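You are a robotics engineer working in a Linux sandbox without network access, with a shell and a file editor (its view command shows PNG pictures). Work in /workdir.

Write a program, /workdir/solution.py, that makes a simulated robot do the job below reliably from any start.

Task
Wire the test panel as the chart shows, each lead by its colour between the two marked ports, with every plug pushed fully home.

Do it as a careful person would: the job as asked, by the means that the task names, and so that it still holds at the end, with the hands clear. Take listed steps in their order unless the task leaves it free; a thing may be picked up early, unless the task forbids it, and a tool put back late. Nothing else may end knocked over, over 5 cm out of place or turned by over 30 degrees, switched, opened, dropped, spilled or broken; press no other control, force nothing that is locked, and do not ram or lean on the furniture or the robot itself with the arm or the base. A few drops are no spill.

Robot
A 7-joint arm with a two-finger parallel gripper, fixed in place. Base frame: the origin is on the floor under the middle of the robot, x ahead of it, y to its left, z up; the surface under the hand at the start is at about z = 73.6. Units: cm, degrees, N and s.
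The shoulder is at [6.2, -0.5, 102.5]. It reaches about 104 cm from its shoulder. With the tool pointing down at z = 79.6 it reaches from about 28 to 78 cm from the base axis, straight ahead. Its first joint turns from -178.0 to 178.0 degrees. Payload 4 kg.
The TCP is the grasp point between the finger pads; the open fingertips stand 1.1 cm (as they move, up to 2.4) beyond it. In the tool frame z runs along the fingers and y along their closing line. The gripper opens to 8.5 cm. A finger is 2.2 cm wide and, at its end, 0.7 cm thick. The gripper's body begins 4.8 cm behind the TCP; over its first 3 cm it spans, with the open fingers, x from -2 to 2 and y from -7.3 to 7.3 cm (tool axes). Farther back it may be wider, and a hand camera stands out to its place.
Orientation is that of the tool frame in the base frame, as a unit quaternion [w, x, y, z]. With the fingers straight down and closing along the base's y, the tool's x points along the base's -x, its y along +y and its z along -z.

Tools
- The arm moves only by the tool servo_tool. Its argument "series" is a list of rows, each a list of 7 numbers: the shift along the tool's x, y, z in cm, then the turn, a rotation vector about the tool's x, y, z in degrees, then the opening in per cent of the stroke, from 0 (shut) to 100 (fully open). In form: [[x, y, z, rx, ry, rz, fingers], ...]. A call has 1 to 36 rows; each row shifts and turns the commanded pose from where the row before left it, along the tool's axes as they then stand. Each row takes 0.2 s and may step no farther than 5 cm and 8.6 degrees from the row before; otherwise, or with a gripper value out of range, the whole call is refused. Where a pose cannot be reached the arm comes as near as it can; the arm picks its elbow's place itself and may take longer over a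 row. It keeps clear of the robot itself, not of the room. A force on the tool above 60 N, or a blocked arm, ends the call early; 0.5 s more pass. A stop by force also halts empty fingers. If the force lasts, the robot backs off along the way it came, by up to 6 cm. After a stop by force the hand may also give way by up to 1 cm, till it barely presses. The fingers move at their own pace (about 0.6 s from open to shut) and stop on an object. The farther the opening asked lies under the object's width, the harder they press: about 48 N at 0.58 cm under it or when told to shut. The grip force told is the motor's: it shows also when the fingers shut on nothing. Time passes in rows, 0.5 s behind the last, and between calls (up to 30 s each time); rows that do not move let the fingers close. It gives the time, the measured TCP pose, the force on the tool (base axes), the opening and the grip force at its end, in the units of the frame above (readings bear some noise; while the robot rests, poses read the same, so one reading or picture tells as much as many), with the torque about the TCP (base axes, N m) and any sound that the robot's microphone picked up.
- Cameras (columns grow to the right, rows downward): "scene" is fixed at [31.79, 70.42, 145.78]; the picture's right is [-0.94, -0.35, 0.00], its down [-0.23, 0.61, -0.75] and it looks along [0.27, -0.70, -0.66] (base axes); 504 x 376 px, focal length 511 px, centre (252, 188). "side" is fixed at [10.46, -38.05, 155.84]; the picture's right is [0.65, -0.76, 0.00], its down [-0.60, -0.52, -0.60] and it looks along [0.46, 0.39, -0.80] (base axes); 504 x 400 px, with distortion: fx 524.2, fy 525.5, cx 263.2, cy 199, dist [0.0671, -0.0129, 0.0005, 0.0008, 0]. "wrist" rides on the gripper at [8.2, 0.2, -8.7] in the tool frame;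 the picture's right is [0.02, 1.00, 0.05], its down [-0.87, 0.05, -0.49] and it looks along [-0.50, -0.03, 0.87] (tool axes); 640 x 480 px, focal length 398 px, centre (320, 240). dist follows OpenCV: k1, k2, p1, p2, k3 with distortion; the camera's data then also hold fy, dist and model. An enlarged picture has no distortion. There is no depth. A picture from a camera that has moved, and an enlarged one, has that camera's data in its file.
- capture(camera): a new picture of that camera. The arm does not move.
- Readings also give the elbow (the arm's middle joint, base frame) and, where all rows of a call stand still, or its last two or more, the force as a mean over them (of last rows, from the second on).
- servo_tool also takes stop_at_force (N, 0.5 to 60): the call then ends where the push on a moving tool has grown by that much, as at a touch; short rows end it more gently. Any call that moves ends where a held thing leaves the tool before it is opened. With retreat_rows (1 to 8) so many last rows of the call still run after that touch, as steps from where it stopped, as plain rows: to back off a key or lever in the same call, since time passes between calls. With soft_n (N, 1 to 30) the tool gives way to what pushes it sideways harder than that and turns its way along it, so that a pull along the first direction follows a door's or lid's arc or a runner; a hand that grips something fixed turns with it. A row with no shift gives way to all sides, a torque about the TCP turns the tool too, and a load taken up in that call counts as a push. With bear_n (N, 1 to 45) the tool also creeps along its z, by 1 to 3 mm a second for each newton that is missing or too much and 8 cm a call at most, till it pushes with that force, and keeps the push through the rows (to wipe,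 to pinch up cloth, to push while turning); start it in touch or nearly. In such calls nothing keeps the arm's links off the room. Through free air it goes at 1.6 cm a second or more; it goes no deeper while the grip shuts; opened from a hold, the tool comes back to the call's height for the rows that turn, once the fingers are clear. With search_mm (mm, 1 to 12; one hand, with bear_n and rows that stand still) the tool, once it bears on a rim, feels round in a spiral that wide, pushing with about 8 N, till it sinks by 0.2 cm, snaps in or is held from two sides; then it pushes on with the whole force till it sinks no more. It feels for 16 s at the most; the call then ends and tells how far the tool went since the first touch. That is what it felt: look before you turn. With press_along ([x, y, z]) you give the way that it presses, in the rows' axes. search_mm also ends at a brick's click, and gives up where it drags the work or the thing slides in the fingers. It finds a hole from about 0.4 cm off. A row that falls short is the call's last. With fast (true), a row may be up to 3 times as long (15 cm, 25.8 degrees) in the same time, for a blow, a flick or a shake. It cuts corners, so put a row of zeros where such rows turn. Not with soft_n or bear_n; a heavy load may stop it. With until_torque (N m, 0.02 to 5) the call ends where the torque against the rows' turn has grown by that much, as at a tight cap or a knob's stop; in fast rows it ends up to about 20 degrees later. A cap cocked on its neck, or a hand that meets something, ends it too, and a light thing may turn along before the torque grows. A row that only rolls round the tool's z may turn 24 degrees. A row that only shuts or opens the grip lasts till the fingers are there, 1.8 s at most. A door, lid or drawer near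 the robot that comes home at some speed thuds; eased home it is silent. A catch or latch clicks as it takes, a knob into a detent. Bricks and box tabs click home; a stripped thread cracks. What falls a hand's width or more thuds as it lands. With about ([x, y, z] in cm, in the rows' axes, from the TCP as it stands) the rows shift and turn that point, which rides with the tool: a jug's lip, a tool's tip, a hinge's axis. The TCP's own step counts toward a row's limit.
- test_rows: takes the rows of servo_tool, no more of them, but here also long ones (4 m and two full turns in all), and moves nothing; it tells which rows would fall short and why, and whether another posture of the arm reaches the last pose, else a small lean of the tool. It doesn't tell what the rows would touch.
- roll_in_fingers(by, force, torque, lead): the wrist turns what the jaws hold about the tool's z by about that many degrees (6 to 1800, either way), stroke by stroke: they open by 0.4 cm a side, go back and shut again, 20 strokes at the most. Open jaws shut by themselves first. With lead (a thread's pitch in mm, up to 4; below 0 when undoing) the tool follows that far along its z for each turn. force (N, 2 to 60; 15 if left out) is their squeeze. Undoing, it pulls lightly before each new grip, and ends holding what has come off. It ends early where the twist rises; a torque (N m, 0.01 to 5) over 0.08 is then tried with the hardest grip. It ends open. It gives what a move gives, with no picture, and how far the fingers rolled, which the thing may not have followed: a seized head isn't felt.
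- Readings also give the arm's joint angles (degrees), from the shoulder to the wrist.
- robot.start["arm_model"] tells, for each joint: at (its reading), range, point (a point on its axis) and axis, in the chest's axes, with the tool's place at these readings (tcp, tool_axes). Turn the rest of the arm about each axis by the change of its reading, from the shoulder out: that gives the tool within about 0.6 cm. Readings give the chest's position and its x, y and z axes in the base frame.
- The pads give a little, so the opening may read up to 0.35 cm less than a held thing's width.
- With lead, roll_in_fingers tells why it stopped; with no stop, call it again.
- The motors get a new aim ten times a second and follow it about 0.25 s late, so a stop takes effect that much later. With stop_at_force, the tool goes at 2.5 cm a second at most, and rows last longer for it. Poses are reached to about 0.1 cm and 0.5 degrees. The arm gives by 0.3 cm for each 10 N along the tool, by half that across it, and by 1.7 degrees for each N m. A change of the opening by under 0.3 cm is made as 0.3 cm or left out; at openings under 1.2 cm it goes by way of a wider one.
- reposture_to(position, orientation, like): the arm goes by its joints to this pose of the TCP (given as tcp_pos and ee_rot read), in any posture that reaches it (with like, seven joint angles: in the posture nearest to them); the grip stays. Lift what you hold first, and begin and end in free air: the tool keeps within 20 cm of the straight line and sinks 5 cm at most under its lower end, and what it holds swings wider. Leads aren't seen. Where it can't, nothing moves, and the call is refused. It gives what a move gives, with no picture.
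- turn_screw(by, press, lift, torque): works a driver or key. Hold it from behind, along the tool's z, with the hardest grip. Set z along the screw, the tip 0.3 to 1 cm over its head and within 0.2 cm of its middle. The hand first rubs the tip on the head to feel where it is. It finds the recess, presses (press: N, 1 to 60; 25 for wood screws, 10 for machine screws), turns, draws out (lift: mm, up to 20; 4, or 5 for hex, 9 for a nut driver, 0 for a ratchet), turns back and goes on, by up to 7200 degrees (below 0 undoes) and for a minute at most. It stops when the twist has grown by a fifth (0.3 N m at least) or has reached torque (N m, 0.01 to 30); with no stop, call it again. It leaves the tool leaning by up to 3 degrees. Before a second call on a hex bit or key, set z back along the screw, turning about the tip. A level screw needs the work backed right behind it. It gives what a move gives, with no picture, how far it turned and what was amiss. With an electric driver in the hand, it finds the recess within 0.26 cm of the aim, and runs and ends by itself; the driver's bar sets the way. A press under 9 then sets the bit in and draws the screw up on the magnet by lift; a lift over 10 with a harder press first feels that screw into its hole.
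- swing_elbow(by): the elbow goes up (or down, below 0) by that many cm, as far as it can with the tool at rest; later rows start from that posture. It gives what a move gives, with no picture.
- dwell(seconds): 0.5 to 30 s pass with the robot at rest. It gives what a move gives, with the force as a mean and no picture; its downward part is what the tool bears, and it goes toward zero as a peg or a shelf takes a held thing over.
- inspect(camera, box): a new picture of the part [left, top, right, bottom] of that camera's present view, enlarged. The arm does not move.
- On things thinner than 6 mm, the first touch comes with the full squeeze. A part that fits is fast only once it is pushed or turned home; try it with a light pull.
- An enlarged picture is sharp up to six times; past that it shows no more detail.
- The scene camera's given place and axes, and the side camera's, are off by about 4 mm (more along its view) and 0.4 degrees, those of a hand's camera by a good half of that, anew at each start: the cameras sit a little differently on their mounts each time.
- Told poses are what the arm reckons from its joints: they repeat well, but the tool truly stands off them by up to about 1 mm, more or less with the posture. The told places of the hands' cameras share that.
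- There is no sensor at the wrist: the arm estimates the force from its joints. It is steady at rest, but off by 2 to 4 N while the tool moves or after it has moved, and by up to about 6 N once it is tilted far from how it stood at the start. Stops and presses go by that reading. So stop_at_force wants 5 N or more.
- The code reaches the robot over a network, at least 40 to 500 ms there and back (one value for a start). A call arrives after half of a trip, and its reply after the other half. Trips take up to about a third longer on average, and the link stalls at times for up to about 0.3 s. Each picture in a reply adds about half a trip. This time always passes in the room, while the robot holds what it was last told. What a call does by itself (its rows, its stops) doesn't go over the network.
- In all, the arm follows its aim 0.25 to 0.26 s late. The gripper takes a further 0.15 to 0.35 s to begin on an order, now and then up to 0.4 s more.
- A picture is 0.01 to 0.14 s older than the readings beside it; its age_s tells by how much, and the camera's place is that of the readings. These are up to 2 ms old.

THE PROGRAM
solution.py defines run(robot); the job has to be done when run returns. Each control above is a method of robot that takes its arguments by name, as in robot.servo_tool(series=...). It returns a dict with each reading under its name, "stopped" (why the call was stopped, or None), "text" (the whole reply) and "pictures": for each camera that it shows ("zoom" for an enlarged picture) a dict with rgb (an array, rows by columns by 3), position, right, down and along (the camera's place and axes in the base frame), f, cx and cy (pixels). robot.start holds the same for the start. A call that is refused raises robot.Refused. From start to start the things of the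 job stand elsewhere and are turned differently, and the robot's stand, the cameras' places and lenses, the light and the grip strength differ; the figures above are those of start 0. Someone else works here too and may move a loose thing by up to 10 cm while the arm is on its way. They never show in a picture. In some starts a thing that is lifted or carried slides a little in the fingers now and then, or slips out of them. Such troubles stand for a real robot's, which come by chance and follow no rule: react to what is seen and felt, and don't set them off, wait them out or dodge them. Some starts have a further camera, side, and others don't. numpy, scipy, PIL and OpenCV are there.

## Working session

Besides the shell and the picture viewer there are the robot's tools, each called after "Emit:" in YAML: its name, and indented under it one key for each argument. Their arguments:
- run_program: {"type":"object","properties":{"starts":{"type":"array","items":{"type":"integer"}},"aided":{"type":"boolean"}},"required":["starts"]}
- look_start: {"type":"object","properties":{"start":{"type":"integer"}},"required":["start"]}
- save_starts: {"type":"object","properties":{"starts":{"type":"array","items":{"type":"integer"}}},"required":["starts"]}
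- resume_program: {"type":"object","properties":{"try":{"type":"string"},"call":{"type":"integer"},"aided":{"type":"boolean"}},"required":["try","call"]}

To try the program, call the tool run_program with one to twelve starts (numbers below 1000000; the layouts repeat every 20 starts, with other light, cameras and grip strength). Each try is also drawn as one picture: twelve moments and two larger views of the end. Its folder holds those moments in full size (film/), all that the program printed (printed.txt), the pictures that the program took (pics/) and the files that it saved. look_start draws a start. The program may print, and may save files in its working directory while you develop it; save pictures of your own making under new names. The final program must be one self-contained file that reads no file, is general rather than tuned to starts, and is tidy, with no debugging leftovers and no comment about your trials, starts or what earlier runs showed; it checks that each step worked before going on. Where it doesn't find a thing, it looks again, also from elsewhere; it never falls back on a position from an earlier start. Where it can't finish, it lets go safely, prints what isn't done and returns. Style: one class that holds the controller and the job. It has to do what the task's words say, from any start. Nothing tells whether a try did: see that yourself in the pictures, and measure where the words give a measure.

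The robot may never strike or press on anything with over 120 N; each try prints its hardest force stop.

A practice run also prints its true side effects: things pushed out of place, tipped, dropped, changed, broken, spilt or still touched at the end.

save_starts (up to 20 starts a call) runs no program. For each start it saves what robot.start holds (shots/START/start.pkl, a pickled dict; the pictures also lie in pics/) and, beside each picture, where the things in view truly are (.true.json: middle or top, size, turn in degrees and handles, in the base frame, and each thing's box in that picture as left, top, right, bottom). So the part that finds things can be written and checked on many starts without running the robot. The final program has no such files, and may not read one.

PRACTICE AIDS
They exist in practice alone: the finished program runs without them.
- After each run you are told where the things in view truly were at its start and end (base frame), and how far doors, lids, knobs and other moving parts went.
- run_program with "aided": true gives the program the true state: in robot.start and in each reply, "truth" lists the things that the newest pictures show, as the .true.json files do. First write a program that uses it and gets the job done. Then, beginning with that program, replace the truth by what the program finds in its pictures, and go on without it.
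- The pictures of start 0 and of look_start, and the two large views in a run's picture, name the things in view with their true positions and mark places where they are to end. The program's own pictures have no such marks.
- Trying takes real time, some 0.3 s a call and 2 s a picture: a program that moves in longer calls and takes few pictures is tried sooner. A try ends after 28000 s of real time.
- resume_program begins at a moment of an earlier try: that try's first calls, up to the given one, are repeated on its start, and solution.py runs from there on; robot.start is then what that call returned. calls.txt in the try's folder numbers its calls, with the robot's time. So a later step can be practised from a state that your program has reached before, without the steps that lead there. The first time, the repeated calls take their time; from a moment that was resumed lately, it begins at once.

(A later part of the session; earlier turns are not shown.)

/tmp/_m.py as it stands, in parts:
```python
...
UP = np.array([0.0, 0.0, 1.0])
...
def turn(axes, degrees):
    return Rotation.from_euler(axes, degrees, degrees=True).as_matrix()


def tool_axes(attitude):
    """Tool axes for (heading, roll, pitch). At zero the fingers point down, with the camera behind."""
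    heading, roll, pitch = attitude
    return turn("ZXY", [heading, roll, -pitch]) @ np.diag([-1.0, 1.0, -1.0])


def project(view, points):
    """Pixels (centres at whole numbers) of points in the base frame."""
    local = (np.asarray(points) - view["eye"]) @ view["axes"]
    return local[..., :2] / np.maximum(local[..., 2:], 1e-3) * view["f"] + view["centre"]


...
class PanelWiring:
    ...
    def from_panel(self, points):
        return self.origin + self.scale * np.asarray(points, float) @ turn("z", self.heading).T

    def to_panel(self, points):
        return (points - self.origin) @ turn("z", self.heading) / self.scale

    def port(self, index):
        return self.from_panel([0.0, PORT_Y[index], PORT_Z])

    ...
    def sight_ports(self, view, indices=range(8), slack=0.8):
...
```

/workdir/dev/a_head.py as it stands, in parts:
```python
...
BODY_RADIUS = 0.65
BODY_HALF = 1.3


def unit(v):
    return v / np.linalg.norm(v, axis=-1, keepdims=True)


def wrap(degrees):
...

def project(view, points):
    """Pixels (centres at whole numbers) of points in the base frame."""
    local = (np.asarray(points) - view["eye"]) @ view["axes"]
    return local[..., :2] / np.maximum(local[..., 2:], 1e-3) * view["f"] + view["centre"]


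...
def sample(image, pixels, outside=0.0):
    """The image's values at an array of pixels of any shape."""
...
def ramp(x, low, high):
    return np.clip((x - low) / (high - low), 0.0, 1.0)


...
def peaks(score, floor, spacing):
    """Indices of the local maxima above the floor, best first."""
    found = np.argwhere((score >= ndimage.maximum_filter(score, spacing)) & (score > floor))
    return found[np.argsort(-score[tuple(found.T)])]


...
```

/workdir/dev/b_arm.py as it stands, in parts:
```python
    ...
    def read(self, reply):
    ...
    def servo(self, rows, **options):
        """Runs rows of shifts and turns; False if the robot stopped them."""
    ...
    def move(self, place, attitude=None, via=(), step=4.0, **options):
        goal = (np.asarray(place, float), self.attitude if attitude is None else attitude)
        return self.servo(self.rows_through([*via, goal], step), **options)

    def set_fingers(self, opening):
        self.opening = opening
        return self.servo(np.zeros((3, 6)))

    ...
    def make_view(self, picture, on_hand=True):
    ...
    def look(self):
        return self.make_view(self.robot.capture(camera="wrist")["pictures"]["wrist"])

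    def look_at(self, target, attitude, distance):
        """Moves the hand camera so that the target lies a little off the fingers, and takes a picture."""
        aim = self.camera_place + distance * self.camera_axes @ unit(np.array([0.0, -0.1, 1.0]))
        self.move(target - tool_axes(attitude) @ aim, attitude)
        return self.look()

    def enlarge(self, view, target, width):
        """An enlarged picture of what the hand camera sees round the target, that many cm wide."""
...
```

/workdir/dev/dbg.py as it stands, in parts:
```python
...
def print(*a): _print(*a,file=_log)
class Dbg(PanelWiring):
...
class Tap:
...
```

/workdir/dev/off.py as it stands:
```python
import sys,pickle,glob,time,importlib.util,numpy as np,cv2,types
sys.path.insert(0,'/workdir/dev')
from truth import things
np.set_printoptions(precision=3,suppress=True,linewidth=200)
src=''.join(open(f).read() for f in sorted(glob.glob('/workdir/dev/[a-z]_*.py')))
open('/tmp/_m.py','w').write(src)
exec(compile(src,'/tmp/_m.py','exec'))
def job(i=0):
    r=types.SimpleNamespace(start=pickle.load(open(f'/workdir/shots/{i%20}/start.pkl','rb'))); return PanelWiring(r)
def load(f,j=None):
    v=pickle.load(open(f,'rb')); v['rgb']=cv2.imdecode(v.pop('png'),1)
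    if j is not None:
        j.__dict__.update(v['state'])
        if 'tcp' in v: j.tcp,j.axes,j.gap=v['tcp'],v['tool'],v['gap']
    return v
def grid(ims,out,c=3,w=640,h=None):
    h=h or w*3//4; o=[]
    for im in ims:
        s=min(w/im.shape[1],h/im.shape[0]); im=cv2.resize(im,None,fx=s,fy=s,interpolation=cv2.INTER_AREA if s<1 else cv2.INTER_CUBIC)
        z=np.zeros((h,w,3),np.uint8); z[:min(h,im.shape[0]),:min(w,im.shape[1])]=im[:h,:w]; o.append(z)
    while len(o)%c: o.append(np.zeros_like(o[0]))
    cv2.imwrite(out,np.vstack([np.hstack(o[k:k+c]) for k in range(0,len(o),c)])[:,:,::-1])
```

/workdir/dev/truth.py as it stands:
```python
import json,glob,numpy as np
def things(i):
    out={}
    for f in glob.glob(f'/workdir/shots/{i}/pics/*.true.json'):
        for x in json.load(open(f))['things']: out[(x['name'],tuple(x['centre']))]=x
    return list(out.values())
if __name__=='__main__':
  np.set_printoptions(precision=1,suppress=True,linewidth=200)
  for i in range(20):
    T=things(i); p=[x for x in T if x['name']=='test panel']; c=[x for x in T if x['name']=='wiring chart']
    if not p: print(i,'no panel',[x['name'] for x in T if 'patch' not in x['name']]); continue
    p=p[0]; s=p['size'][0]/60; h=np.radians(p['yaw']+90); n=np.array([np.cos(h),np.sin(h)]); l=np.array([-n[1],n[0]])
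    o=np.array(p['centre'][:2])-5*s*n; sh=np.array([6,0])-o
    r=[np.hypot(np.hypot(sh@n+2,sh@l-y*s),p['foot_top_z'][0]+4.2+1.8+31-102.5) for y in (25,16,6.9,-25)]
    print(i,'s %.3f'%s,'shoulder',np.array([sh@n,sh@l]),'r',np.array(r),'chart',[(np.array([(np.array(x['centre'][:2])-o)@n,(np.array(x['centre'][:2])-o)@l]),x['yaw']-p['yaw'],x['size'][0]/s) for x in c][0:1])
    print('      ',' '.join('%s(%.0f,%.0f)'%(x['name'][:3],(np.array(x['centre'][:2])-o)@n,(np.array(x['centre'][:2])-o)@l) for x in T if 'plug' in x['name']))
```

```bash
cd /workdir; d=$(ls -d runs/* | tail -1); cat $d/log.txt | sed 's/ J \[[^]]*\]//' | cut -c1-250; cat > dev/vs.py <<'EOF'
from off import *
d=sys.argv[1]; c=int(sys.argv[2]); w=int(sys.argv[3]); ims=[]
for a in sys.argv[4:]:
    r=range(int(a.split('-')[0]),int(a.split('-')[-1])+1)
    for k in r:
        try: im=load(f'{d}/v{k:03d}.pkl')['rgb'].copy()
        except FileNotFoundError: continue
        cv2.putText(im,str(k),(5,28),0,1,(255,255,0),2); ims.append(im)
grid(ims,'/workdir/v/m.jpg',c,w)
EOF
./py dev/vs.py $d 4 480 2-13
```

```text
  . t42.8 [ 50.6   23.37 100.5 ] [ -6.   -0.1 -15.1] F [ 1.3  0.5 -1.1] gap 8.53 0.0  ['taken']
  view 0 call 0
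  . t45.2 [42.98  9.9  77.03] [ 0.  -0.1  0. ] F [-0.1  0.8 -0.3] gap 1.33 0.0  
  . t46.4 [43.02  9.91 77.07] [-0.1 -0.2  0. ] F [-0.1  0.9 -0.6] gap 1.33 0.0  ['mean force: [-0.2, 0.84, -0.64]']
  . t49.6 [42.97  9.83 76.1 ] [-0.1 -0.1 -0.1] F [0.7 1.1 1.6] gap 1.33 0.0 stopped in row 13: the force on the tool changed by as much as was asked; the commanded pose now lies on the row's line, as far along as the tool got ["stopped in row 13: the
  . t50.5 [43.05 10.03 76.97] [-0.1 -0.2  0. ] F [ 0.1 -0.1  0.4] gap 1.33 0.1  
  . t51.8 [43.   10.04 76.97] [ 0.3  0.3 -0.2] F [1.1 0.7 0.3] gap 2.83 0.0  
  . t53.1 [43.   10.04 76.97] [ 0.3  0.3 -0.2] F [1.1 0.7 0.6] gap 2.83 0.0  ['mean force: [1.07, 0.76, 0.44]']
  . t56.4 [42.95  9.97 76.01] [ 0.2 -0.2 -0.1] F [-0.4  0.4  0.9] gap 2.83 0.0 stopped in row 13: the force on the tool changed by as much as was asked; the commanded pose now lies on the row's line, as far along as the tool got ["stopped in row 13: 
  . t57.2 [43.05 10.02 76.98] [ 0.2 -0.2 -0. ] F [-0.1  1.5 -1. ] gap 2.83 0.1  
  . t60.8 [45.74  1.22 82.05] [82.7 -0.1  0.4] F [ 0.4  0.8 -0.9] gap 2.83 0.0  
  view 1 call 10
  . t62.2 [45.77  1.28 77.51] [83.2 -0.1  0.1] F [0.3 0.5 0. ] gap 2.83 0.1  
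  . t63.0 [45.9   1.27 77.66] [82.8  0.1 -0.1] F [-0.1  1.8  0.9] gap 2.83 0.0  
  . t64.5 [45.72  1.19 76.02] [82.8  0.1 -0.1] F [ 0.8 -0.2  0.7] gap 2.83 0.1  
  . t66.3 [45.79  1.2  76.08] [82.8  0.1 -0.1] F [1.7 2.1 0.6] gap 1.33 48.1  ['mean force: [1.45, 1.42, 0.4]']
  view 2 call 15
  . t68.4 [45.82  1.26 84.05] [82.8  0.1 -0.1] F [ 0.3 -0.3 -0.3] gap 1.33 47.7  
  view 3 call 17
  view 4 call 18
  . t72.0 [61.49 10.18 83.68] [-5.5  0.2  0.2] F [-0.2 -0.6  0.2] gap 1.33 48.1  
  view 5 call 20
  . t73.9 [64.1   9.82 79.62] [-5.8 -0.2  0.1] F [0.6 0.5 0.3] gap 1.33 47.2  
  . t74.7 [64.08  9.89 79.75] [-5.8 -0.2  0.1] F [-0.1  0.9 -0.8] gap 1.33 47.3  
  view 6 call 23
  view 7 call 24
home [66.53   9.585 79.688] [(2, array([-1.156,  0.113])), (4, array([-0.775, -0.015]))]
  . t76.5 [64.91  9.7  79.75] [-6.3 -0.4 -0.3] F [ 1.   0.7 -0.2] gap 1.33 48.1  ['mean force: [0.91, -0.08, -0.61]']
   rel [-1.624 -0.053  0.062] [-0.17, 0.14, -0.09]
  . t77.7 [65.12  9.68 79.71] [-6.3 -0.4 -0.4] F [ 0.4 -0.1 -0.7] gap 1.33 47.7  ['mean force: [0.37, -0.25, -0.71]']
   rel [-1.413 -0.051  0.022] [-0.06, 0.01, -0.01]
  . t79.0 [65.31  9.78 79.64] [-6.3 -0.4 -0.6] F [-0.1  0.5 -1.9] gap 1.33 47.7  ['mean force: [-0.22, 0.37, -1.55]']
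   rel [-1.234  0.068 -0.048] [-0.19, -0.02, 0.03]
  . t80.2 [65.45  9.71 79.63] [-6.2 -0.1 -0.5] F [-2.8  1.8 -2.4] gap 1.33 48.1  ['mean force: [-2.66, 1.72, -2.27]']
   rel [-1.088  0.013 -0.058] [-0.2, -0.07, 0.02]
  . t81.5 [65.57  9.72 79.64] [-6.2 -0.1 -0.5] F [-3.9  0.6 -1.1] gap 1.33 47.7  ['mean force: [-4.44, 0.53, -1.3]']
   rel [-0.969  0.035 -0.048] [-0.16, -0.02, -0.04]
  . t82.7 [65.79  9.7  79.61] [-6.2 -0.1 -0.5] F [-4.4  0.8 -1. ] gap 1.33 47.1  ['mean force: [-4.29, 0.78, -1.06]']
   rel [-0.748  0.038 -0.078] [-0.17, -0.13, 0.0]
  . t84.0 [65.88  9.67 79.65] [-6.2 -0.1 -0.5] F [-5.2  0.9 -1.4] gap 1.33 47.9  ['mean force: [-5.4, 0.63, -1.2]']
   rel [-0.656  0.017 -0.038] [-0.25, 0.0, 0.03]
  . t85.2 [66.    9.67 79.64] [-6.2 -0.2 -0.7] F [-6.3  0.4 -1.3] gap 1.33 47.7  ['mean force: [-6.72, 0.13, -0.98]']
   rel [-0.536  0.03  -0.048] [-0.15, 0.19, 0.06]
  . t86.4 [66.07  9.67 79.63] [-6.2 -0.2 -0.8] F [-10.2   0.8  -0.8] gap 1.33 47.9  ['mean force: [-10.13, 0.93, -0.62]']
   rel [-0.467  0.037 -0.058] [-0.24, 0.07, 0.0]
  . t87.7 [66.23  9.67 79.63] [-6.2 -0.3 -0.9] F [-10.8  -0.3   0.4] gap 1.33 48.0  ['mean force: [-11.06, -0.23, 0.31]']
   rel [-0.308  0.053 -0.058] [-0.14, 0.2, -0.07]
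  . t88.9 [66.37  9.66 79.63] [-6.1 -0.2 -0.9] F [-11.6   0.1   0. ] gap 1.33 47.9  ['mean force: [-11.77, 0.27, -0.11]']
   rel [-0.167  0.058 -0.058] [-0.01, 0.13, -0.1]
  . t90.2 [66.53  9.62 79.64] [-6.1 -0.3 -0.9] F [-13.8   1.    0.7] gap 1.33 48.2  ['mean force: [-13.75, 0.72, 0.88]', 'heard: snap']
   rel [-0.004  0.035 -0.048] [-0.13, -0.02, -0.09]
  . t91.4 [66.53  9.62 79.64] [-6.  -0.3 -1. ] F [-17.6   0.5   1.8] gap 1.33 47.6  ['mean force: [-17.63, 0.46, 1.86]']
   rel [-0.004  0.035 -0.048] [-0.11, -0.08, -0.09]
  . t92.6 [66.54  9.62 79.65] [-6.  -0.4 -1.1] F [-22.2   0.5   3. ] gap 1.33 48.0  ['mean force: [-22.14, 0.4, 3.15]']
   rel [ 0.006  0.036 -0.038] [-0.14, -0.12, -0.12]
  view 8 call 39
  view 9 call 40
  . t93.9 [66.54  9.62 79.64] [-6.  -0.3 -1. ] F [-15.    1.1   1. ] gap 1.33 47.8  
  . t96.0 [66.53  9.62 79.64] [-6.  -0.3 -1. ] F [-0.6  0.  -0.1] gap 2.81 0.0  ['mean force: [-1.02, 0.28, -0.21]']
  . t97.8 [67.13  9.49 87.73] [-6.  -0.  -0.5] F [ 0.2  0.6 -0.2] gap 2.81 0.1  
  . t99.4 [70.51  9.74 87.27] [ -6.   -0.  -11.8] F [0.2 0.  0.2] gap 8.53 0.1  
  view 10 call 45
  view 11 call 46
[(3, array([-1.422, -0.11 ]))]
  . t103.0 [ 46.97  10.   100.43] [-6.1 -0.2 -9.9] F [ 0.1  2.2 -1. ] gap 8.53 0.0  
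  view 12 call 48
  view 13 call 49
```

View /workdir/v/m.jpg

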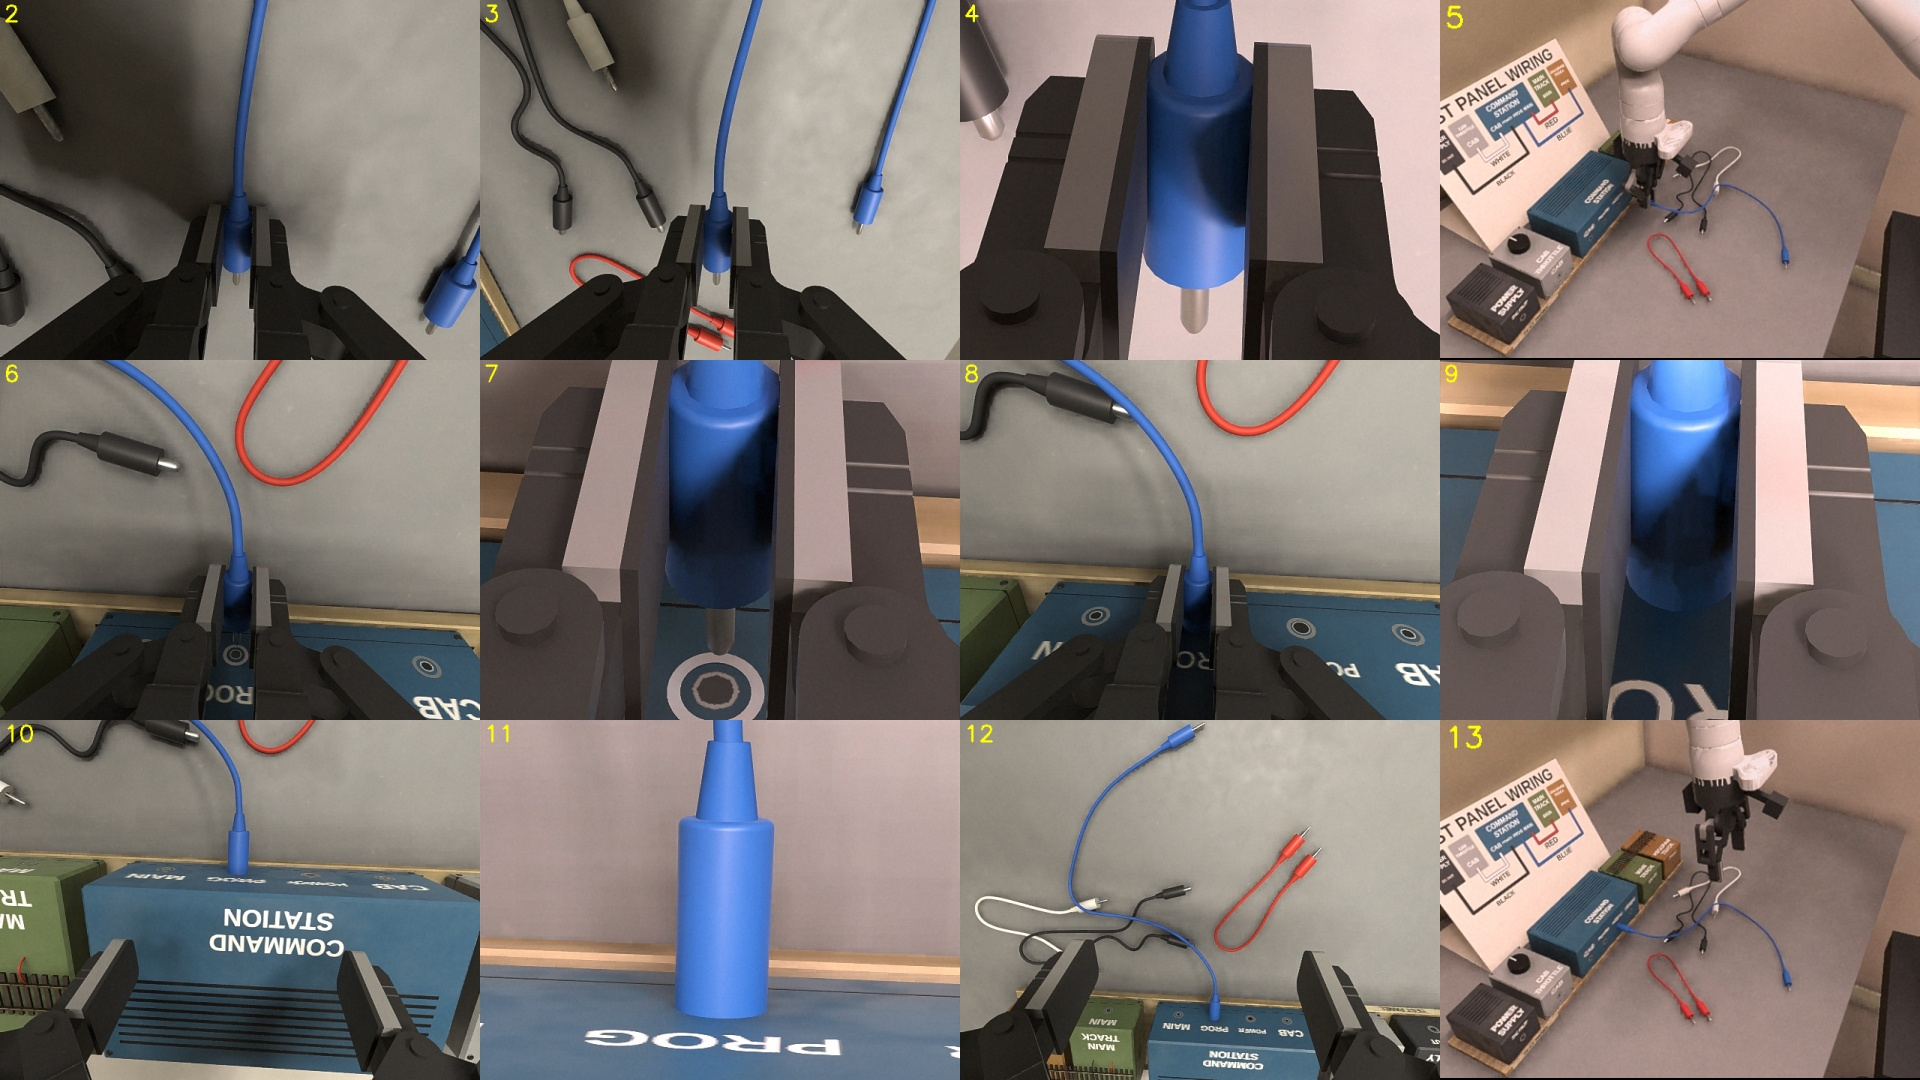

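```bash
cd /workdir; cat > dev/t3.py <<'EOF'
def run(robot):
    o=dict(robot.start)
    tap=Tap(robot); tap.start=o
    j = Dbg(tap)
    j.origin=np.array([68.579,11.792,73.713]); j.heading=-5.92; j.scale=1.0462; j.mount_error=np.array([ 0.187,0.211,0.186,-0.048,-0.079,-0.131])
    s=j.scale
    def go(p,a=None,**k):
        j.move(p,a,**k)
        for _ in range(3):
            print('   err',j.tcp-p)
            if np.abs(j.tcp-p).max()<0.06: break
            j.move(j.tcp+0.7*(p-j.tcp))
    def scene(): j.make_view(j.robot.capture(camera='scene')['pictures']['scene'],False)
    def do(c,h,idx,pin,roll,off):
        d=turn('z',h)[:,0]; body=np.array(c)-d*(pin-1)/2*s
        g=body-0.45*d; g[2]=76.1+0.08
        j.opening=2.8
        j.move(g+UP*6,(h,0,0),via=[(j.tcp*[1,1,0]+UP*88,j.attitude)])
        go(g+UP*1.5,(h,0,0)); j.move(g,(h,0,0),step=0.5); j.set_fingers(0); v=j.look(); j.enlarge(v,j.tcp+j.axes@[-0.3,0,1.8],7)
        body[2]=73.71+0.65*s; front=(body+1.3*s*d-j.tcp)@j.axes; front[1]=0
        j.move(g+UP*8,step=1.5); v=j.look(); j.enlarge(v,j.tcp+j.axes@[-0.3,0,1.8],7)
        n=turn('z',j.heading)[:,0]; a=(j.heading,roll,0)
        home=j.port(idx)-tool_axes(a)@front
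        j.move(home-n*16+UP*4,a,step=2); v=j.look(); j.enlarge(v,j.tcp+j.axes@[-0.3,0,1.8],7)
        j.move(home-n*5+UP*2,a,step=2)
        go(home-n*(pin*s+1.0)+UP*off,a,step=1); v=j.look(); j.enlarge(v,j.tcp+j.axes@[-1.2,0,1.8],8)
        print('home',home,[ (i,(project(v,j.port(i))-px)) for _,i,px in j.sight_ports(v)])
        rel=lambda:print('   rel',(j.tcp-home)@turn('z',j.heading),j.reply['torque'])
        j.servo([[-0.15,0,0,0,0,0]]*22,stop_at_force=7); rel()
        if off:
            j.servo(np.zeros((3,6)),bear_n=22,search_mm=5,press_along=[-1,0,0]); rel()
        else:
            j.servo([[-0.15,0,0,0,0,0]]*22,stop_at_force=20); rel()
        for k in range(4):
            j.servo([[-0.25,0,0,0,0,0],[0]*6,[0]*6]); rel()
            if -j.force@n>40: break
        j.servo([[0.5,0,0,0,0,0]])
        j.set_fingers(2.8); j.move(j.tcp-j.axes[:,2]*8-n,step=1.5); j.opening=8.5
        v=j.look_at(j.port(idx),(j.heading,roll,0),20); j.enlarge(v,j.port(idx)-n*1.5,7); print([ (i,(project(v,j.port(i))-px)) for _,i,px in j.sight_ports(v)])
        j.look_at(j.from_panel([-16,3,0]),(j.heading,0,-5),40); scene()
    do([52.7,-6.0,74.3],104,1,1.4,15,0)
    c=[x for x in tap.truth if x['name']=='black patch plug'][0]; print(c)
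    do(c['centre'],c['yaw']%180+90 if c['yaw']%180<90 else c['yaw']%180-90,0,0.95,30,0.3)
EOF
./mk t3
```

```text
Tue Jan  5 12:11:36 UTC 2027
```

Emit:
resume_program:
  try: "runs/005_start0"
  call: 23
  aided: true

```text
start 0: the program ran to its end; ended at 144 s after 66 calls; force stops 0; side effects: none; picture: runs/007_start0/film.png
truly, at the start (base frame, cm): black patch lead middle [57.7, -6.9, 74.1]; black patch plug middle [51.7, 5.2, 74.3], turned 11.0 degrees; black patch plug middle [58.7, 5.1, 74.3], turned -21.0 degrees; white patch lead middle [54.5, -16.1, 74.0]; white patch plug middle [52.7, -6.0, 74.3], turned -166.0 degrees; white patch plug middle [61.5, -8.7, 74.3], turned 146.0 degrees; red patch lead middle [55.2, 14.8, 74.0]; red patch plug middle [46.7, 20.1, 74.3], turned -132.0 degrees; red patch plug middle [49.2, 21.6, 74.3], turned -130.0 degrees; blue patch lead middle [38.2, -9.6, 73.9]; blue patch plug middle [36.1, 6.1, 74.3], turned 171.0 degrees; blue patch plug middle [45.9, 1.9, 74.3], turned 173.0 degrees; test panel middle [74.6, 11.2, 78.1], turned -96.0 degrees; wiring chart middle [92.4, 5.3, 86.0], turned -100.0 degrees
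truly, at the end (base frame, cm): black patch lead middle [52.6, 3.7, 74.1]; black patch plug middle [59.3, 13.5, 74.7], turned 144.0 degrees; black patch plug middle [61.5, 13.0, 74.3], turned -71.0 degrees; white patch lead middle [63.7, 20.0, 75.2]; white patch plug middle [76.3, 28.3, 77.8], turned 76.0 degrees; white patch plug middle [54.9, 5.8, 74.4], turned -23.0 degrees; red patch lead middle [57.3, 17.6, 74.0]; red patch plug middle [48.1, 19.7, 74.3], turned -115.0 degrees; red patch plug middle [48.8, 21.7, 74.3], turned -117.0 degrees; blue patch lead middle [38.2, -9.6, 73.9]; blue patch plug middle [36.1, 6.1, 74.3], turned 171.0 degrees; blue patch plug middle [45.9, 1.9, 74.3], turned 173.0 degrees; test panel middle [79.2, 10.3, 78.1], turned -104.0 degrees
```

```bash
cd /workdir; d=$(ls -d runs/* | tail -1); cat $d/log.txt | grep -v '^  view' | grep -B1 -E 'rel|home|err|^\[' | grep -v '^--' | sed "s/\['mean force[^]]*\]'//; s/stopped in row.*got \[/[/" | cut -c1-330;  ./py dev/vs.py $d 5 400 2 4 5 6 7 8 9 10 11 12 14 16 17 18 19 20 21 22 23 24
```

```text
  . t48.8 [52.88 -6.61 77.64] [104.    0.1  -0.1] F [1.4 0.5 0.2] gap 2.81 0.2 J [ -44   65  -67   99 -114  -66   60]  
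   err [ 0.021  0.03  -0.04 ]
  . t62.8 [65.89 28.4  79.71] [-6.1 15.   0. ] F [-0.5  0.4 -0.8] gap 1.33 47.2 J [   1   65  -46   62 -146  -58  -45]  
   err [-0.049 -0.017  0.037]
home [68.391 28.162 79.673] [(0, array([-0.663, -0.212]))]
  . t67.1 [67.69 28.26 79.62] [-6.  14.9 -0.7] F [-0.8  1.5 -1.8] gap 1.33 47.7 J [   2   68  -47   56 -147  -62  -42] ["stopped in row 16: the force on the tool changed by as much as was asked; the commanded pose now lies on the row's line, as far along as the tool got"]
   rel [-0.707  0.025 -0.053] [-0.37, 0.05, -0.09]
  . t70.4 [68.22 28.21 79.62] [-6.3 15.  -0.7] F [-1.8  1.3 -1.2] gap 1.33 47.9 J [   2   68  -47   54 -147  -63  -42] ['heard: snap', "stopped in row 13: the force on the tool changed by as much as was asked; the commanded pose now lies on the row's line, as far along as the tool got"]
   rel [-0.175  0.03  -0.053] [-0.23, 0.08, -0.05]
  . t71.6 [68.22 28.2  79.62] [-6.1 15.3 -0.7] F [-6.5  0.7 -1.3] gap 1.33 47.8 J [   2   68  -47   54 -147  -63  -41]  ]
   rel [-0.174  0.02  -0.053] [-0.17, 0.26, -0.05]
  . t72.9 [68.23 28.2  79.63] [-6.  15.3 -1. ] F [-9.6 -0.4 -0.1] gap 1.33 47.8 J [   2   69  -47   54 -147  -63  -41]  ]
   rel [-0.164  0.021 -0.043] [-0.14, 0.34, 0.0]
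  . t74.1 [68.24 28.2  79.64] [-6.1 14.9 -1.3] F [-14.1  -0.8   1.1] gap 1.33 47.9 J [   2   69  -47   53 -147  -64  -41]  ]
   rel [-0.154  0.022 -0.033] [-0.26, 0.41, -0.03]
  . t75.4 [68.25 28.21 79.65] [-6.1 14.8 -1.4] F [-18.4  -2.    2.2] gap 1.33 47.7 J [   2   69  -47   52 -147  -64  -41]  ]
   rel [-0.145  0.033 -0.023] [-0.28, 0.43, -0.06]
  . t81.5 [70.17 26.55 87.32] [-5.7 15.1 -0.2] F [ 0.8  1.4 -1. ] gap 8.53 0.1 J [   2   65  -50   45 -148  -74  -38]  
[(0, array([-0.599, -0.077])), (2, array([-0.767, -0.203]))]
  . t90.2 [54.59 12.45 77.62] [95.  0.  0.] F [-0.1  0.6  0.5] gap 2.83 0.2 J [ -18   64  -62   93 -118  -64   34]  
   err [-0.047  0.072 -0.06 ]
  . t91.0 [54.64 12.33 77.74] [95.  0.  0.] F [-0.3  2.  -1.2] gap 2.83 0.1 J [ -19   63  -63   93 -118  -64   34]  
   err [ 0.003 -0.048  0.06 ]
  . t91.9 [54.63 12.33 77.62] [95.   0.  -0.2] F [ 1.   0.4 -0.4] gap 2.83 0.0 J [ -19   63  -62   93 -118  -64   34]  
   err [-0.007 -0.048 -0.06 ]
  . t105.4 [67.34 36.77 80.84] [-5.7 29.8  0.2] F [-0.4  0.9  0.6] gap 0.0 35.4 J [   0   70  -53   59 -151  -50  -41]  
   err [-0.005  0.049  0.069]
  . t106.2 [67.35 36.7  80.86] [-5.7 29.8  0.2] F [0.2 1.2 0.6] gap 0.0 35.2 J [   0   70  -53   59 -151  -50  -41]  
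   err [ 0.005 -0.021  0.089]
  . t107.1 [67.37 36.71 80.75] [-5.7 29.8  0.2] F [-0.1  1.2  0. ] gap 0.0 35.1 J [   0   70  -53   59 -151  -50  -41]  
   err [ 0.025 -0.011 -0.021]
home [69.328 36.516 80.471] []
  . t112.7 [70.1  36.42 80.76] [-6.1 29.8 -0.1] F [0.7 2.1 0.6] gap 0.0 35.3 J [   2   73  -54   51 -151  -55  -38] ["stopped in row 22: the force on the tool changed by as much as was asked; the commanded pose now lies on the row's line, as far along as the tool got"]
   rel [ 0.778 -0.016  0.289] [-0.48, 0.19, 0.01]
  . t129.9 [77.63 35.86 80.78] [-5.9 30.  -0.3] F [-5.7  4.7  1.7] gap 0.0 35.7 J [  14   85  -56    8 -152  -78  -24]  , 'the tool went since the first touch: [7.45, -0.55, 0.04]']
   rel [8.326 0.204 0.309] [-0.31, 0.02, -0.03]
  . t131.2 [77.92 35.83 80.8 ] [-6.  30.1 -0.1] F [-5.   4.2  1.7] gap 0.0 35.1 J [  16   86  -56    3 -152  -80  -22]  ]
   rel [8.617 0.204 0.329] [-0.29, 0.0, -0.04]
  . t132.4 [78.06 35.8  80.76] [-5.9 30.1  0.1] F [-5.2  4.1  0.8] gap 0.0 35.1 J [  16   86  -56    1 -152  -81  -22]  ]
   rel [8.759 0.189 0.289] [-0.34, -0.03, -0.07]
  . t133.7 [78.16 35.78 80.77] [-5.8 29.9  0.6] F [-7.7  2.7  1.7] gap 0.0 34.7 J [  15   86  -56    5 -151  -79  -23]  ]
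   rel [8.861 0.179 0.299] [-0.37, -0.14, -0.18]
  . t134.5 [78.16 35.78 80.77] [-5.8 29.9  0.6] F [-7.7  2.5  1.8] gap 0.0 35.3 J [  15   86  -56    5 -151  -79  -23]  ['out of reach, approached as far as the arm can: row 1 (row 1: joint 4 at its end (1 is at the shoulder); short by 0.5 cm and 0.0 degrees)']
   rel [8.861 0.179 0.299] [-0.36, -0.15, -0.18]
  . t140.6 [70.86 33.49 86.49] [-6.1 30.1 -0.2] F [-0.6  1.1  0.3] gap 8.53 0.1 J [  -2   71  -60   49 -148  -62  -38]  
[]
```

View /workdir/v/m.jpg

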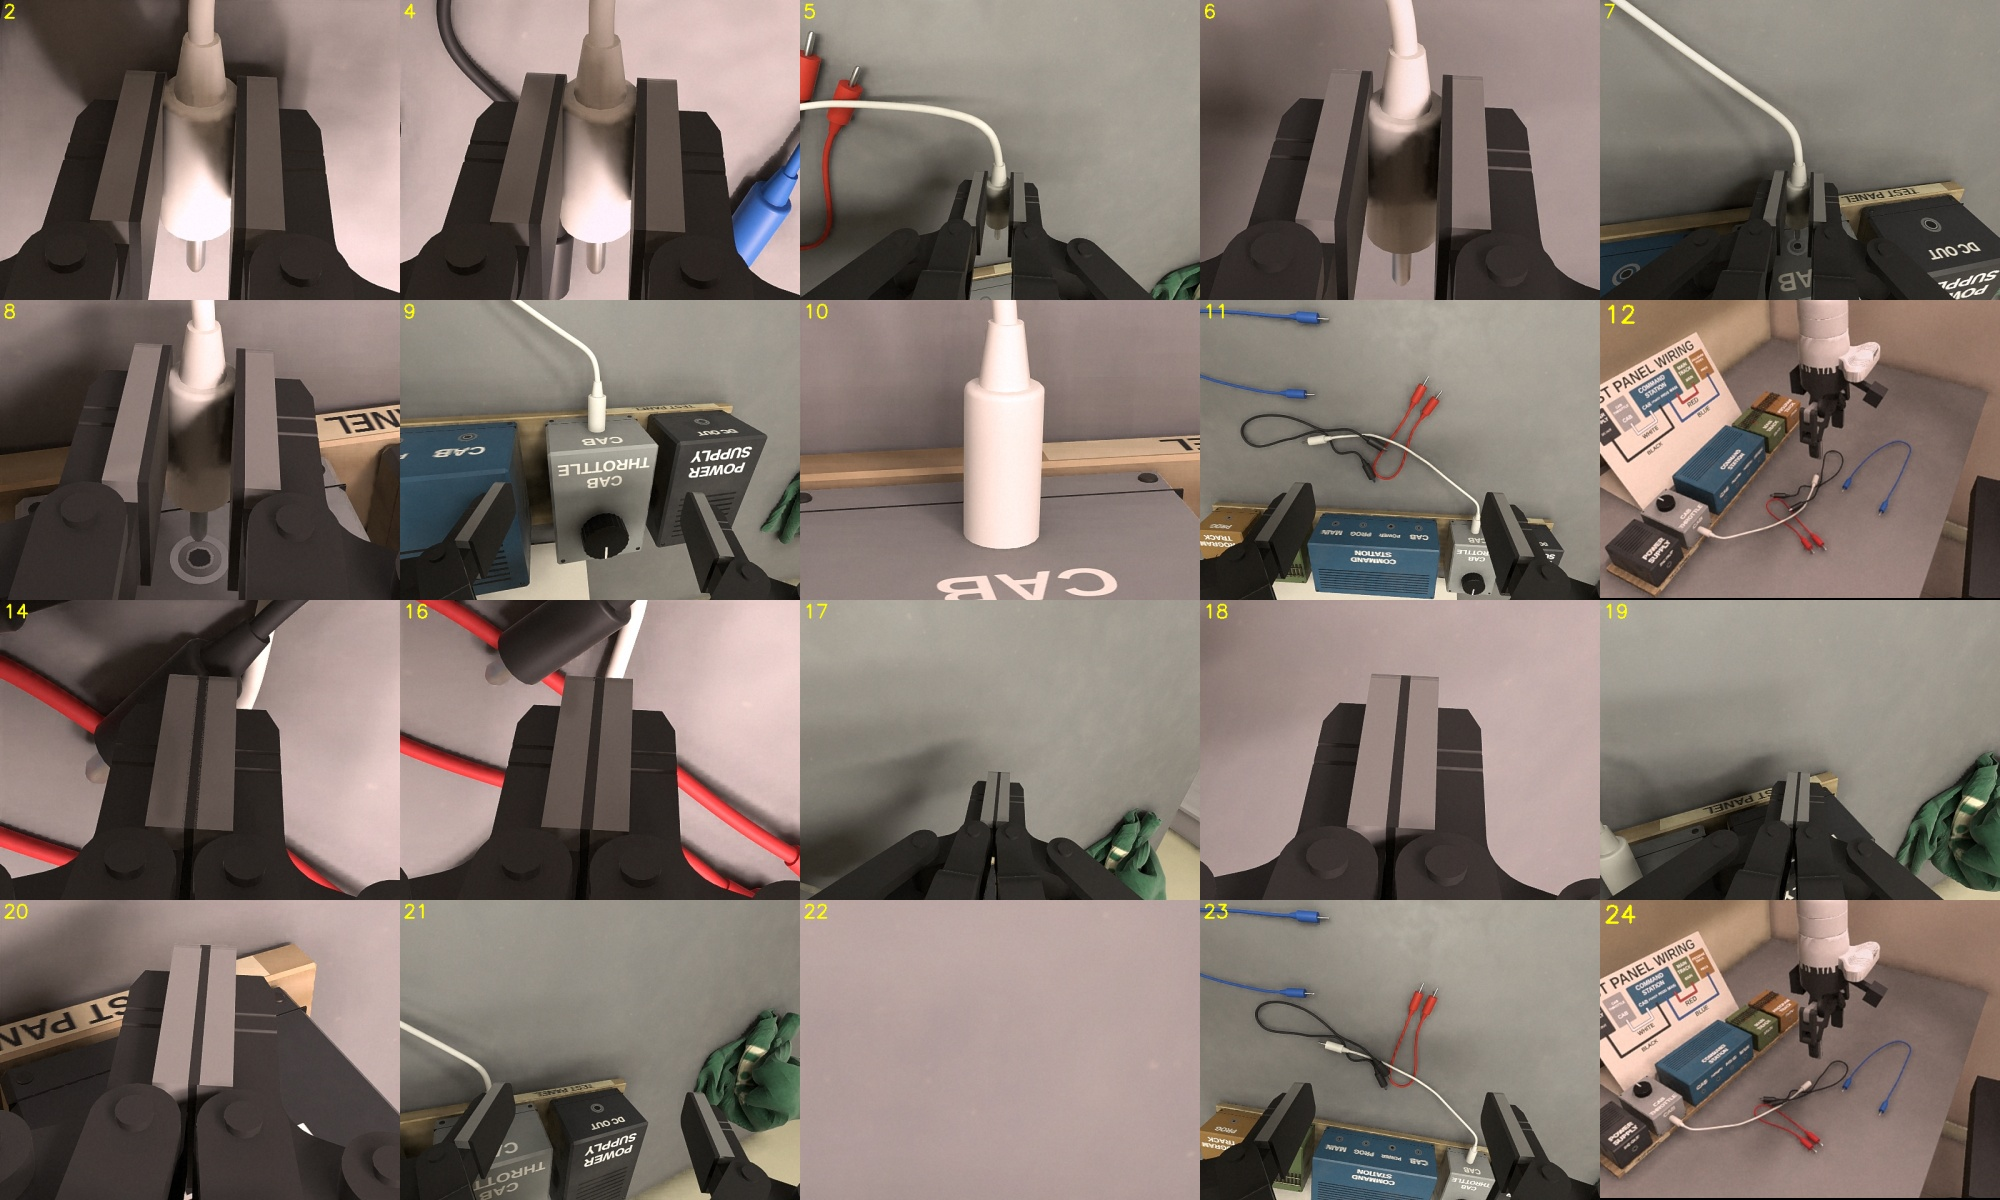

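```bash
cd /workdir; python3 - <<'EOF'
s=open('dev/a_head.py').read()
s=s.replace('''BODY_HALF = 1.3
''','''BODY_HALF = 1.3
TAIL = -2.3
PIN_LENGTH = {"white": 1.4, "black": 0.95, "red": 1.4, "blue": 1.4}
COLOURS = tuple(PIN_LENGTH)
CONTRAST = {"white": (0.33, 0.34, 0.33), "black": (-0.33, -0.34, -0.33),
            "red": (0.7, -0.5, -0.2), "blue": (-0.6, -0.1, 0.7)}
''')
open('dev/a_head.py','w').write(s)
EOF
cat > dev/e_plugs.py <<'EOF'

    # ------------------------------------------------------------------ seeing the leads

    @staticmethod
    def clear_of_fingers(view):
        """A mask that is 0 where the gripper hides the picture."""
        mask = np.ones(view["rgb"].shape[:2], np.float32)
        inner, tip = view["gap"] / 2 - 0.2, finger_reach(view["gap"]) + 0.2
        section = [(1.3, inner, tip), (1.3, inner + 1.4, tip), (1.6, inner, tip - 4.0), (2.2, 8.5, -6.0), (2.2, inner, -6.0)]
        for side in (-1, 1):
            corners = np.array([(end * x, side * y, z) for x, y, z in section for end in (-1, 1)])
            pixels = project(view, view["tcp"] + corners @ view["tool"].T)
            cv2.fillConvexPoly(mask, cv2.convexHull(np.clip(pixels, -2e4, 2e4).astype(np.int32)), 0.0)
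        return mask

    def table_map(self, view, middle, extent, cell):
        """The table as from straight above, and how much each cell of it looks like each lead."""
        xs, ys = (np.arange(-half, half, cell) for half in extent)
        axes = turn("z", self.heading)[:, :2]
        corner = np.r_[middle[:2], self.origin[2] + BODY_RADIUS * self.scale] + axes @ [xs[0], ys[0]]
        cells = corner + np.dstack(np.meshgrid(xs - xs[0], ys - ys[0])) @ axes.T
        pixels, local = project(view, cells), self.to_panel(cells)
        seen = sample(self.clear_of_fingers(view), pixels) > 0.99
        seen &= (local[..., 0] < -0.7) | (np.abs(local[..., 1]) > 34.0)
        logs = np.log(sample(view["rgb"].astype(np.float32), pixels) + 8.0)
        logs = (logs - (np.median(logs[seen], axis=0) if seen.any() else 0.0)) * seen[..., None]
        logs = cv2.GaussianBlur(logs, (0, 0), 0.6)
        light = logs.mean(-1)
        ground = cv2.medianBlur(np.clip(light * 80 + 160, 0, 255).astype(np.uint8), 2 * int(2.8 / cell) + 1)
        light = light - (ground.astype(np.float32) - 160) / 80
        red = ramp(logs[..., 0] - logs[..., 1], 0.2, 0.55)
        blue = ramp(logs[..., 2] - logs[..., 0], 0.2, 0.55)
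        grey = 1.0 - np.maximum(red, blue)
        return {"corner": corner, "axes": axes, "cell": cell, "view": view, "seen": seen.astype(np.float32),
                "red": red, "blue": blue,
                "white": ramp(light, 0.12, 0.32) * grey, "black": ramp(-light, 0.22, 0.52) * grey}

    @staticmethod
    def map_cells(table, points):
        return (points - table["corner"]) @ table["axes"] / table["cell"]

    def outline(self, pose, eye):
        """Points on a plug's outline as seen from the eye, and the outline's outward directions there.

        A pose is the middle of the body, then the heading and the rise of the pin, in degrees.
        """
        axis = plug_axis(pose)
        towards = unit(eye - pose[:3])
        side = unit(np.cross(axis, towards))
        facing = np.cross(side, axis) * np.sign(-towards @ axis)
        profile = [(t, BODY_RADIUS) for t in np.linspace(-1.05, 1.15, 8)]
        profile += [(t, 0.41 + 0.135 * (t + BODY_HALF)) for t in (-1.65, -1.83, -2.0, -2.18)]
        profile += [(t, 0.2) for t in (-2.6, -2.9)]
        points = [t * axis + sign * radius * side for t, radius in profile for sign in (-1, 1)]
        runs = [sign * axis for _ in profile for sign in (-1, 1)]
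        for end, shares in ((1, (-0.8, -0.65, -0.5, 0.5, 0.65, 0.8)), (-1, (-0.82, 0.82))):
            for share in shares:
                depth = np.sqrt(1 - share ** 2)
                points.append(end * BODY_HALF * axis + BODY_RADIUS * (share * side + end * depth * facing))
                runs.append(share * facing - end * depth * side)
        return pose[:3] + self.scale * np.array(points), np.array(runs)

    def outline_edges(self, pose, view, colour, slack):
        """For each point of the outline: the nearby edge in the picture, its normal, and its contrast."""
        points, runs = self.outline(pose, view["eye"])
        pixels = project(view, points)
        normals = unit(project(view, points + 0.01 * runs) - pixels)[:, ::-1] * [-1, 1]
        per_cm = view["f"] / np.linalg.norm(pose[:3] - view["eye"])
        step = max(0.5, per_cm / 70)
        count = int(max(slack * per_cm, 1.5) / step)
        offsets = np.arange(-count - 3, count + 4) * step
        strip = sample(view["rgb"], pixels[:, None] + offsets[:, None] * normals[:, None]).astype(float)
        level = ndimage.gaussian_filter1d(strip @ CONTRAST[colour], 1.0, axis=1)
        drop = (level[:, :-4] - level[:, 4:]) / (strip.mean((1, 2))[:, None] + 15.0)
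        offsets = offsets[2:-2]
        best = 1 + (drop * (1 - 0.5 * (offsets / offsets[-1]) ** 2))[:, 1:-1].argmax(1)
        before, at, after = (drop[np.arange(len(best)), best + k] for k in (-1, 0, 1))
        fine = np.clip(0.5 * (before - after) / np.minimum(before - 2 * at + after, -1e-6), -1, 1)
        return pixels + (offsets[best] + step * fine)[:, None] * normals, normals, ramp(at, 0.04, 0.2), per_cm

    def fit_plug(self, pose, views, colour, spread, slacks=(0.4, 0.25, 0.12)):
        """Fits a plug to its edges, within the spread of the given pose. Gives the share of the outline found."""
        first, values = np.r_[pose, 0.0], np.r_[pose, 0.0]
        spread = np.r_[spread, 0.03]
        for slack in slacks:
            edges = [self.outline_edges(values, view, colour, slack) for view in views]
            weights = np.concatenate([edge[2] for edge in edges])

            def misses(trial):
                return np.concatenate([
                    (((project(view, self.outline(trial, view["eye"])[0]) - pixels) * normals).sum(1) / per_cm
                     + trial[5]) / (0.01 + 0.3 / per_cm)
                    for view, (pixels, normals, _, per_cm) in zip(views, edges)])

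            errors, shift = misses(values), np.zeros(6)
            slopes = np.column_stack([(misses(values + 1e-3 * row) - errors) / 1e-3 for row in np.eye(6)])
            for softness in (4.0, 2.0, 1.0, 1.0):
                trust = weights / (1 + ((errors + slopes @ shift) / softness) ** 2)
                shift = np.linalg.solve(slopes.T * trust @ slopes + np.diag(spread ** -2.0),
                                        (first - values) / spread ** 2 - slopes.T * trust @ errors)
            values = values + shift
        return values[:5], float(np.mean(weights * ramp(np.abs(misses(values)), 3.0, 1.5)))

    def find_plugs(self, table, colour, floor=0.55):
        """The plugs of that colour that lie on the map, the surest first."""
        cell = 0.17
        look = cv2.resize(table[colour], None, fx=table["cell"] / cell, fy=table["cell"] / cell,
                          interpolation=cv2.INTER_AREA)
        ys, xs = np.mgrid[-22:23, -22:23] * cell / self.scale
        angles, scores = np.arange(0, 360, 10), []
        for angle in np.radians(angles):
            t, r = xs * np.cos(angle) + ys * np.sin(angle), np.abs(ys * np.cos(angle) - xs * np.sin(angle))
            parts = ((0.8, (np.abs(t) < 1.25) & (r < 0.6)), (0.2, (np.abs(t + 2.2) < 0.9) & (r < 0.22)),
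                     (-0.4, (np.abs(t) < 1.3) & (np.abs(r - 1.0) < 0.25)),
                     (-0.2, (np.abs(t - 1.75) < 0.35) & (np.abs(r - 0.5) < 0.25)),
                     (-0.2, (np.abs(t + 1.9) < 0.45) & (np.abs(r - 0.7) < 0.22)))
            kernel = sum(weight * part / part.sum() for weight, part in parts)
            scores.append(cv2.filter2D(look, -1, kernel.astype(np.float32)))
        scores = np.array(scores)
        found = []
        for row, column in peaks(scores.max(0), 0.42, 7)[:7]:
            place = table["corner"] + table["axes"] @ ((np.array([column, row]) + 0.5) * cell - table["cell"] / 2)
            for flip in (0, 180):
                guess = np.r_[place, self.heading + angles[scores[:, row, column].argmax()] + flip, 0.0]
                pose, support = self.fit_plug(guess, [table["view"]], colour, [1.0, 1.0, 0.03, 20.0, 1.0])
                body = pose[:3] + np.mgrid[-1:1:7j, -0.45:0.45:5j, 0:0:1j].reshape(3, -1).T @ turn("z", pose[3]).T
                filled = sample(table[colour], self.map_cells(table, body)).mean()
                found.append({"pose": pose, "colour": colour, "support": support * ramp(filled, 0.3, 0.7)})
        plugs = []
        for plug in sorted(found, key=lambda plug: -plug["support"]):
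            if plug["support"] > floor and not any(same_plug(plug["pose"], other["pose"]) for other in plugs):
                plugs.append(plug)
        return plugs
EOF
python3 - <<'EOF'
s=open('/workdir/dev/a_head.py').read()
s=s.replace('''def project(view''','''def finger_reach(gap):
    """How far the fingertips stand beyond the TCP at that opening."""
    return float(np.interp(gap, [0.0, 1.3, 2.8, 4.0, 6.0, 8.5], [2.43, 2.4, 2.31, 2.18, 1.83, 1.1]))


def plug_axis(pose):
    heading, rise = np.radians(pose[3:5])
    return np.array([np.cos(heading) * np.cos(rise), np.sin(heading) * np.cos(rise), np.sin(rise)])


def same_plug(pose, other):
    along, across, _ = np.abs((other[:3] - pose[:3]) @ turn("z", pose[3]))
    return along < 2.2 and across < 1.0


def project(view''')
open('/workdir/dev/a_head.py','w').write(s)
EOF
cat >> dev/off.py <<'EOF'
def drawplug(j,im,v,pose,col=(0,255,0),k=1):
    for u in project(v,j.outline(pose,v['eye'])[0]): cv2.circle(im,tuple(int(x) for x in np.round((u+0.5)*k-0.5)),1,col,-1)
def evim(t):
    im=np.dstack([t['red']+t['white'],t['white']+t['black'],t['blue']+t['white']])*0.8+0.2*t['seen'][...,None]
    return (np.clip(im,0,1)*255).astype(np.uint8).transpose(1,0,2).copy()
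def true_err(j,plug,T):
    pose=plug['pose'];c=pose[:3]+plug_axis(pose)*(PIN_LENGTH[plug['colour']]-1)/2*j.scale
    L=[x for x in T if x['name']==plug['colour']+' patch plug']
    if not L: return None
    x=min(L,key=lambda x:np.linalg.norm(c-x['centre']))
    return np.r_[(c-x['centre'])@turn('z',pose[3]),(pose[3]-x['yaw'])%180-90,pose[4],x['tilt']-90]
EOF
cat > /tmp/t.py <<'EOF'
from off import *
ims=[]
for st in (0,17,9):
  for n in (13,14):
    j=job(st); v=load(f'runs/005_start{st}/v{n:03d}.pkl',j); t0=time.time()
    t=j.table_map(v,j.from_panel([-23,-12 if n==13 else 8,0]),(25,36),0.1); im=v['rgb'].copy()
    for c in COLOURS:
        P=j.find_plugs(t,c,0.3); print(st,n,c,[(round(float(p['support']),2),true_err(j,p,things(st))[[0,1,3]].round(1).tolist()) for p in P])
        for p in P: drawplug(j,im,v,p['pose'])
    ims+=[im,evim(t)] if n==13 else []
print(time.time()-t0)
grid(ims[::2]+ims[1::2],'v/m.jpg',3,640)
EOF
./py /tmp/t.py
```

```text
0 13 white [(1.0, [0.0, -0.0, 0.2]), (0.99, [0.1, -0.0, -0.1])]
0 13 black [(1.0, [0.0, -0.1, 0.3]), (0.92, [-0.0, -0.1, 0.3]), (0.34, [-9.6, -0.4, 10.0])]
0 13 red [(1.0, [-0.0, -0.1, -0.5]), (1.0, [-0.0, -0.0, 0.6])]
0 13 blue [(1.0, [0.1, -0.1, 0.7]), (1.0, [0.0, -0.0, 1.4])]
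0 14 white [(0.94, [0.1, -0.0, 0.1]), (0.83, [-0.2, -0.0, 0.2])]
0 14 black [(1.0, [0.1, -0.1, 0.1]), (0.31, [9.1, -1.1, 19.5])]
0 14 red [(1.0, [-0.0, -0.1, 0.0]), (1.0, [-0.0, -0.0, 0.7])]
0 14 blue [(1.0, [0.1, -0.0, 1.3]), (1.0, [0.1, -0.1, 0.6])]
17 13 white [(0.94, [-0.2, -0.1, 0.4]), (0.94, [-0.1, -0.1, 0.4])]
17 13 black [(1.0, [-0.1, 0.0, 1.0]), (1.0, [-0.1, 0.0, 1.0])]
17 13 red [(1.0, [0.0, 0.1, -0.7]), (1.0, [-0.1, 0.0, 2.7]), (0.5, [-4.4, 0.6, 6.4])]
17 13 blue [(0.95, [-0.1, 0.0, 2.1]), (0.93, [-0.0, 0.0, -4.5]), (0.49, [5.7, 2.0, -36.3])]
17 14 white []
17 14 black [(1.0, [-0.1, -0.0, 1.0]), (0.99, [-0.1, -0.0, 0.9])]
17 14 red [(1.0, [-0.1, 0.0, 4.5]), (1.0, [0.0, 0.1, -0.8]), (0.45, [-4.3, 1.9, 28.4]), (0.36, [-4.8, 4.4, 49.1])]
17 14 blue [(0.94, [-0.1, 0.0, -4.8]), (0.93, [-0.1, -0.0, 2.2])]
9 13 white [(1.0, [0.2, 0.1, -1.3]), (0.99, [0.0, -0.0, 0.4])]
9 13 black [(0.99, [0.1, 0.1, 1.0]), (0.97, [0.0, 0.1, 1.1])]
9 13 red [(1.0, [0.1, -0.2, 0.4]), (0.99, [0.1, -0.0, 0.1])]
9 13 blue [(1.0, [0.1, 0.2, 1.4]), (0.99, [0.1, 0.2, 1.2])]
9 14 white [(1.0, [0.1, 0.1, 0.8]), (1.0, [0.2, 0.1, -1.0])]
9 14 black [(0.98, [0.0, 0.1, 0.9]), (0.97, [0.1, 0.1, 1.0])]
9 14 red [(1.0, [0.2, -0.1, 0.6]), (0.99, [0.1, 0.1, 0.5])]
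9 14 blue [(0.99, [-0.0, 0.2, 0.6]), (0.97, [-0.0, 0.2, 0.7])]
1.3242015838623047
```

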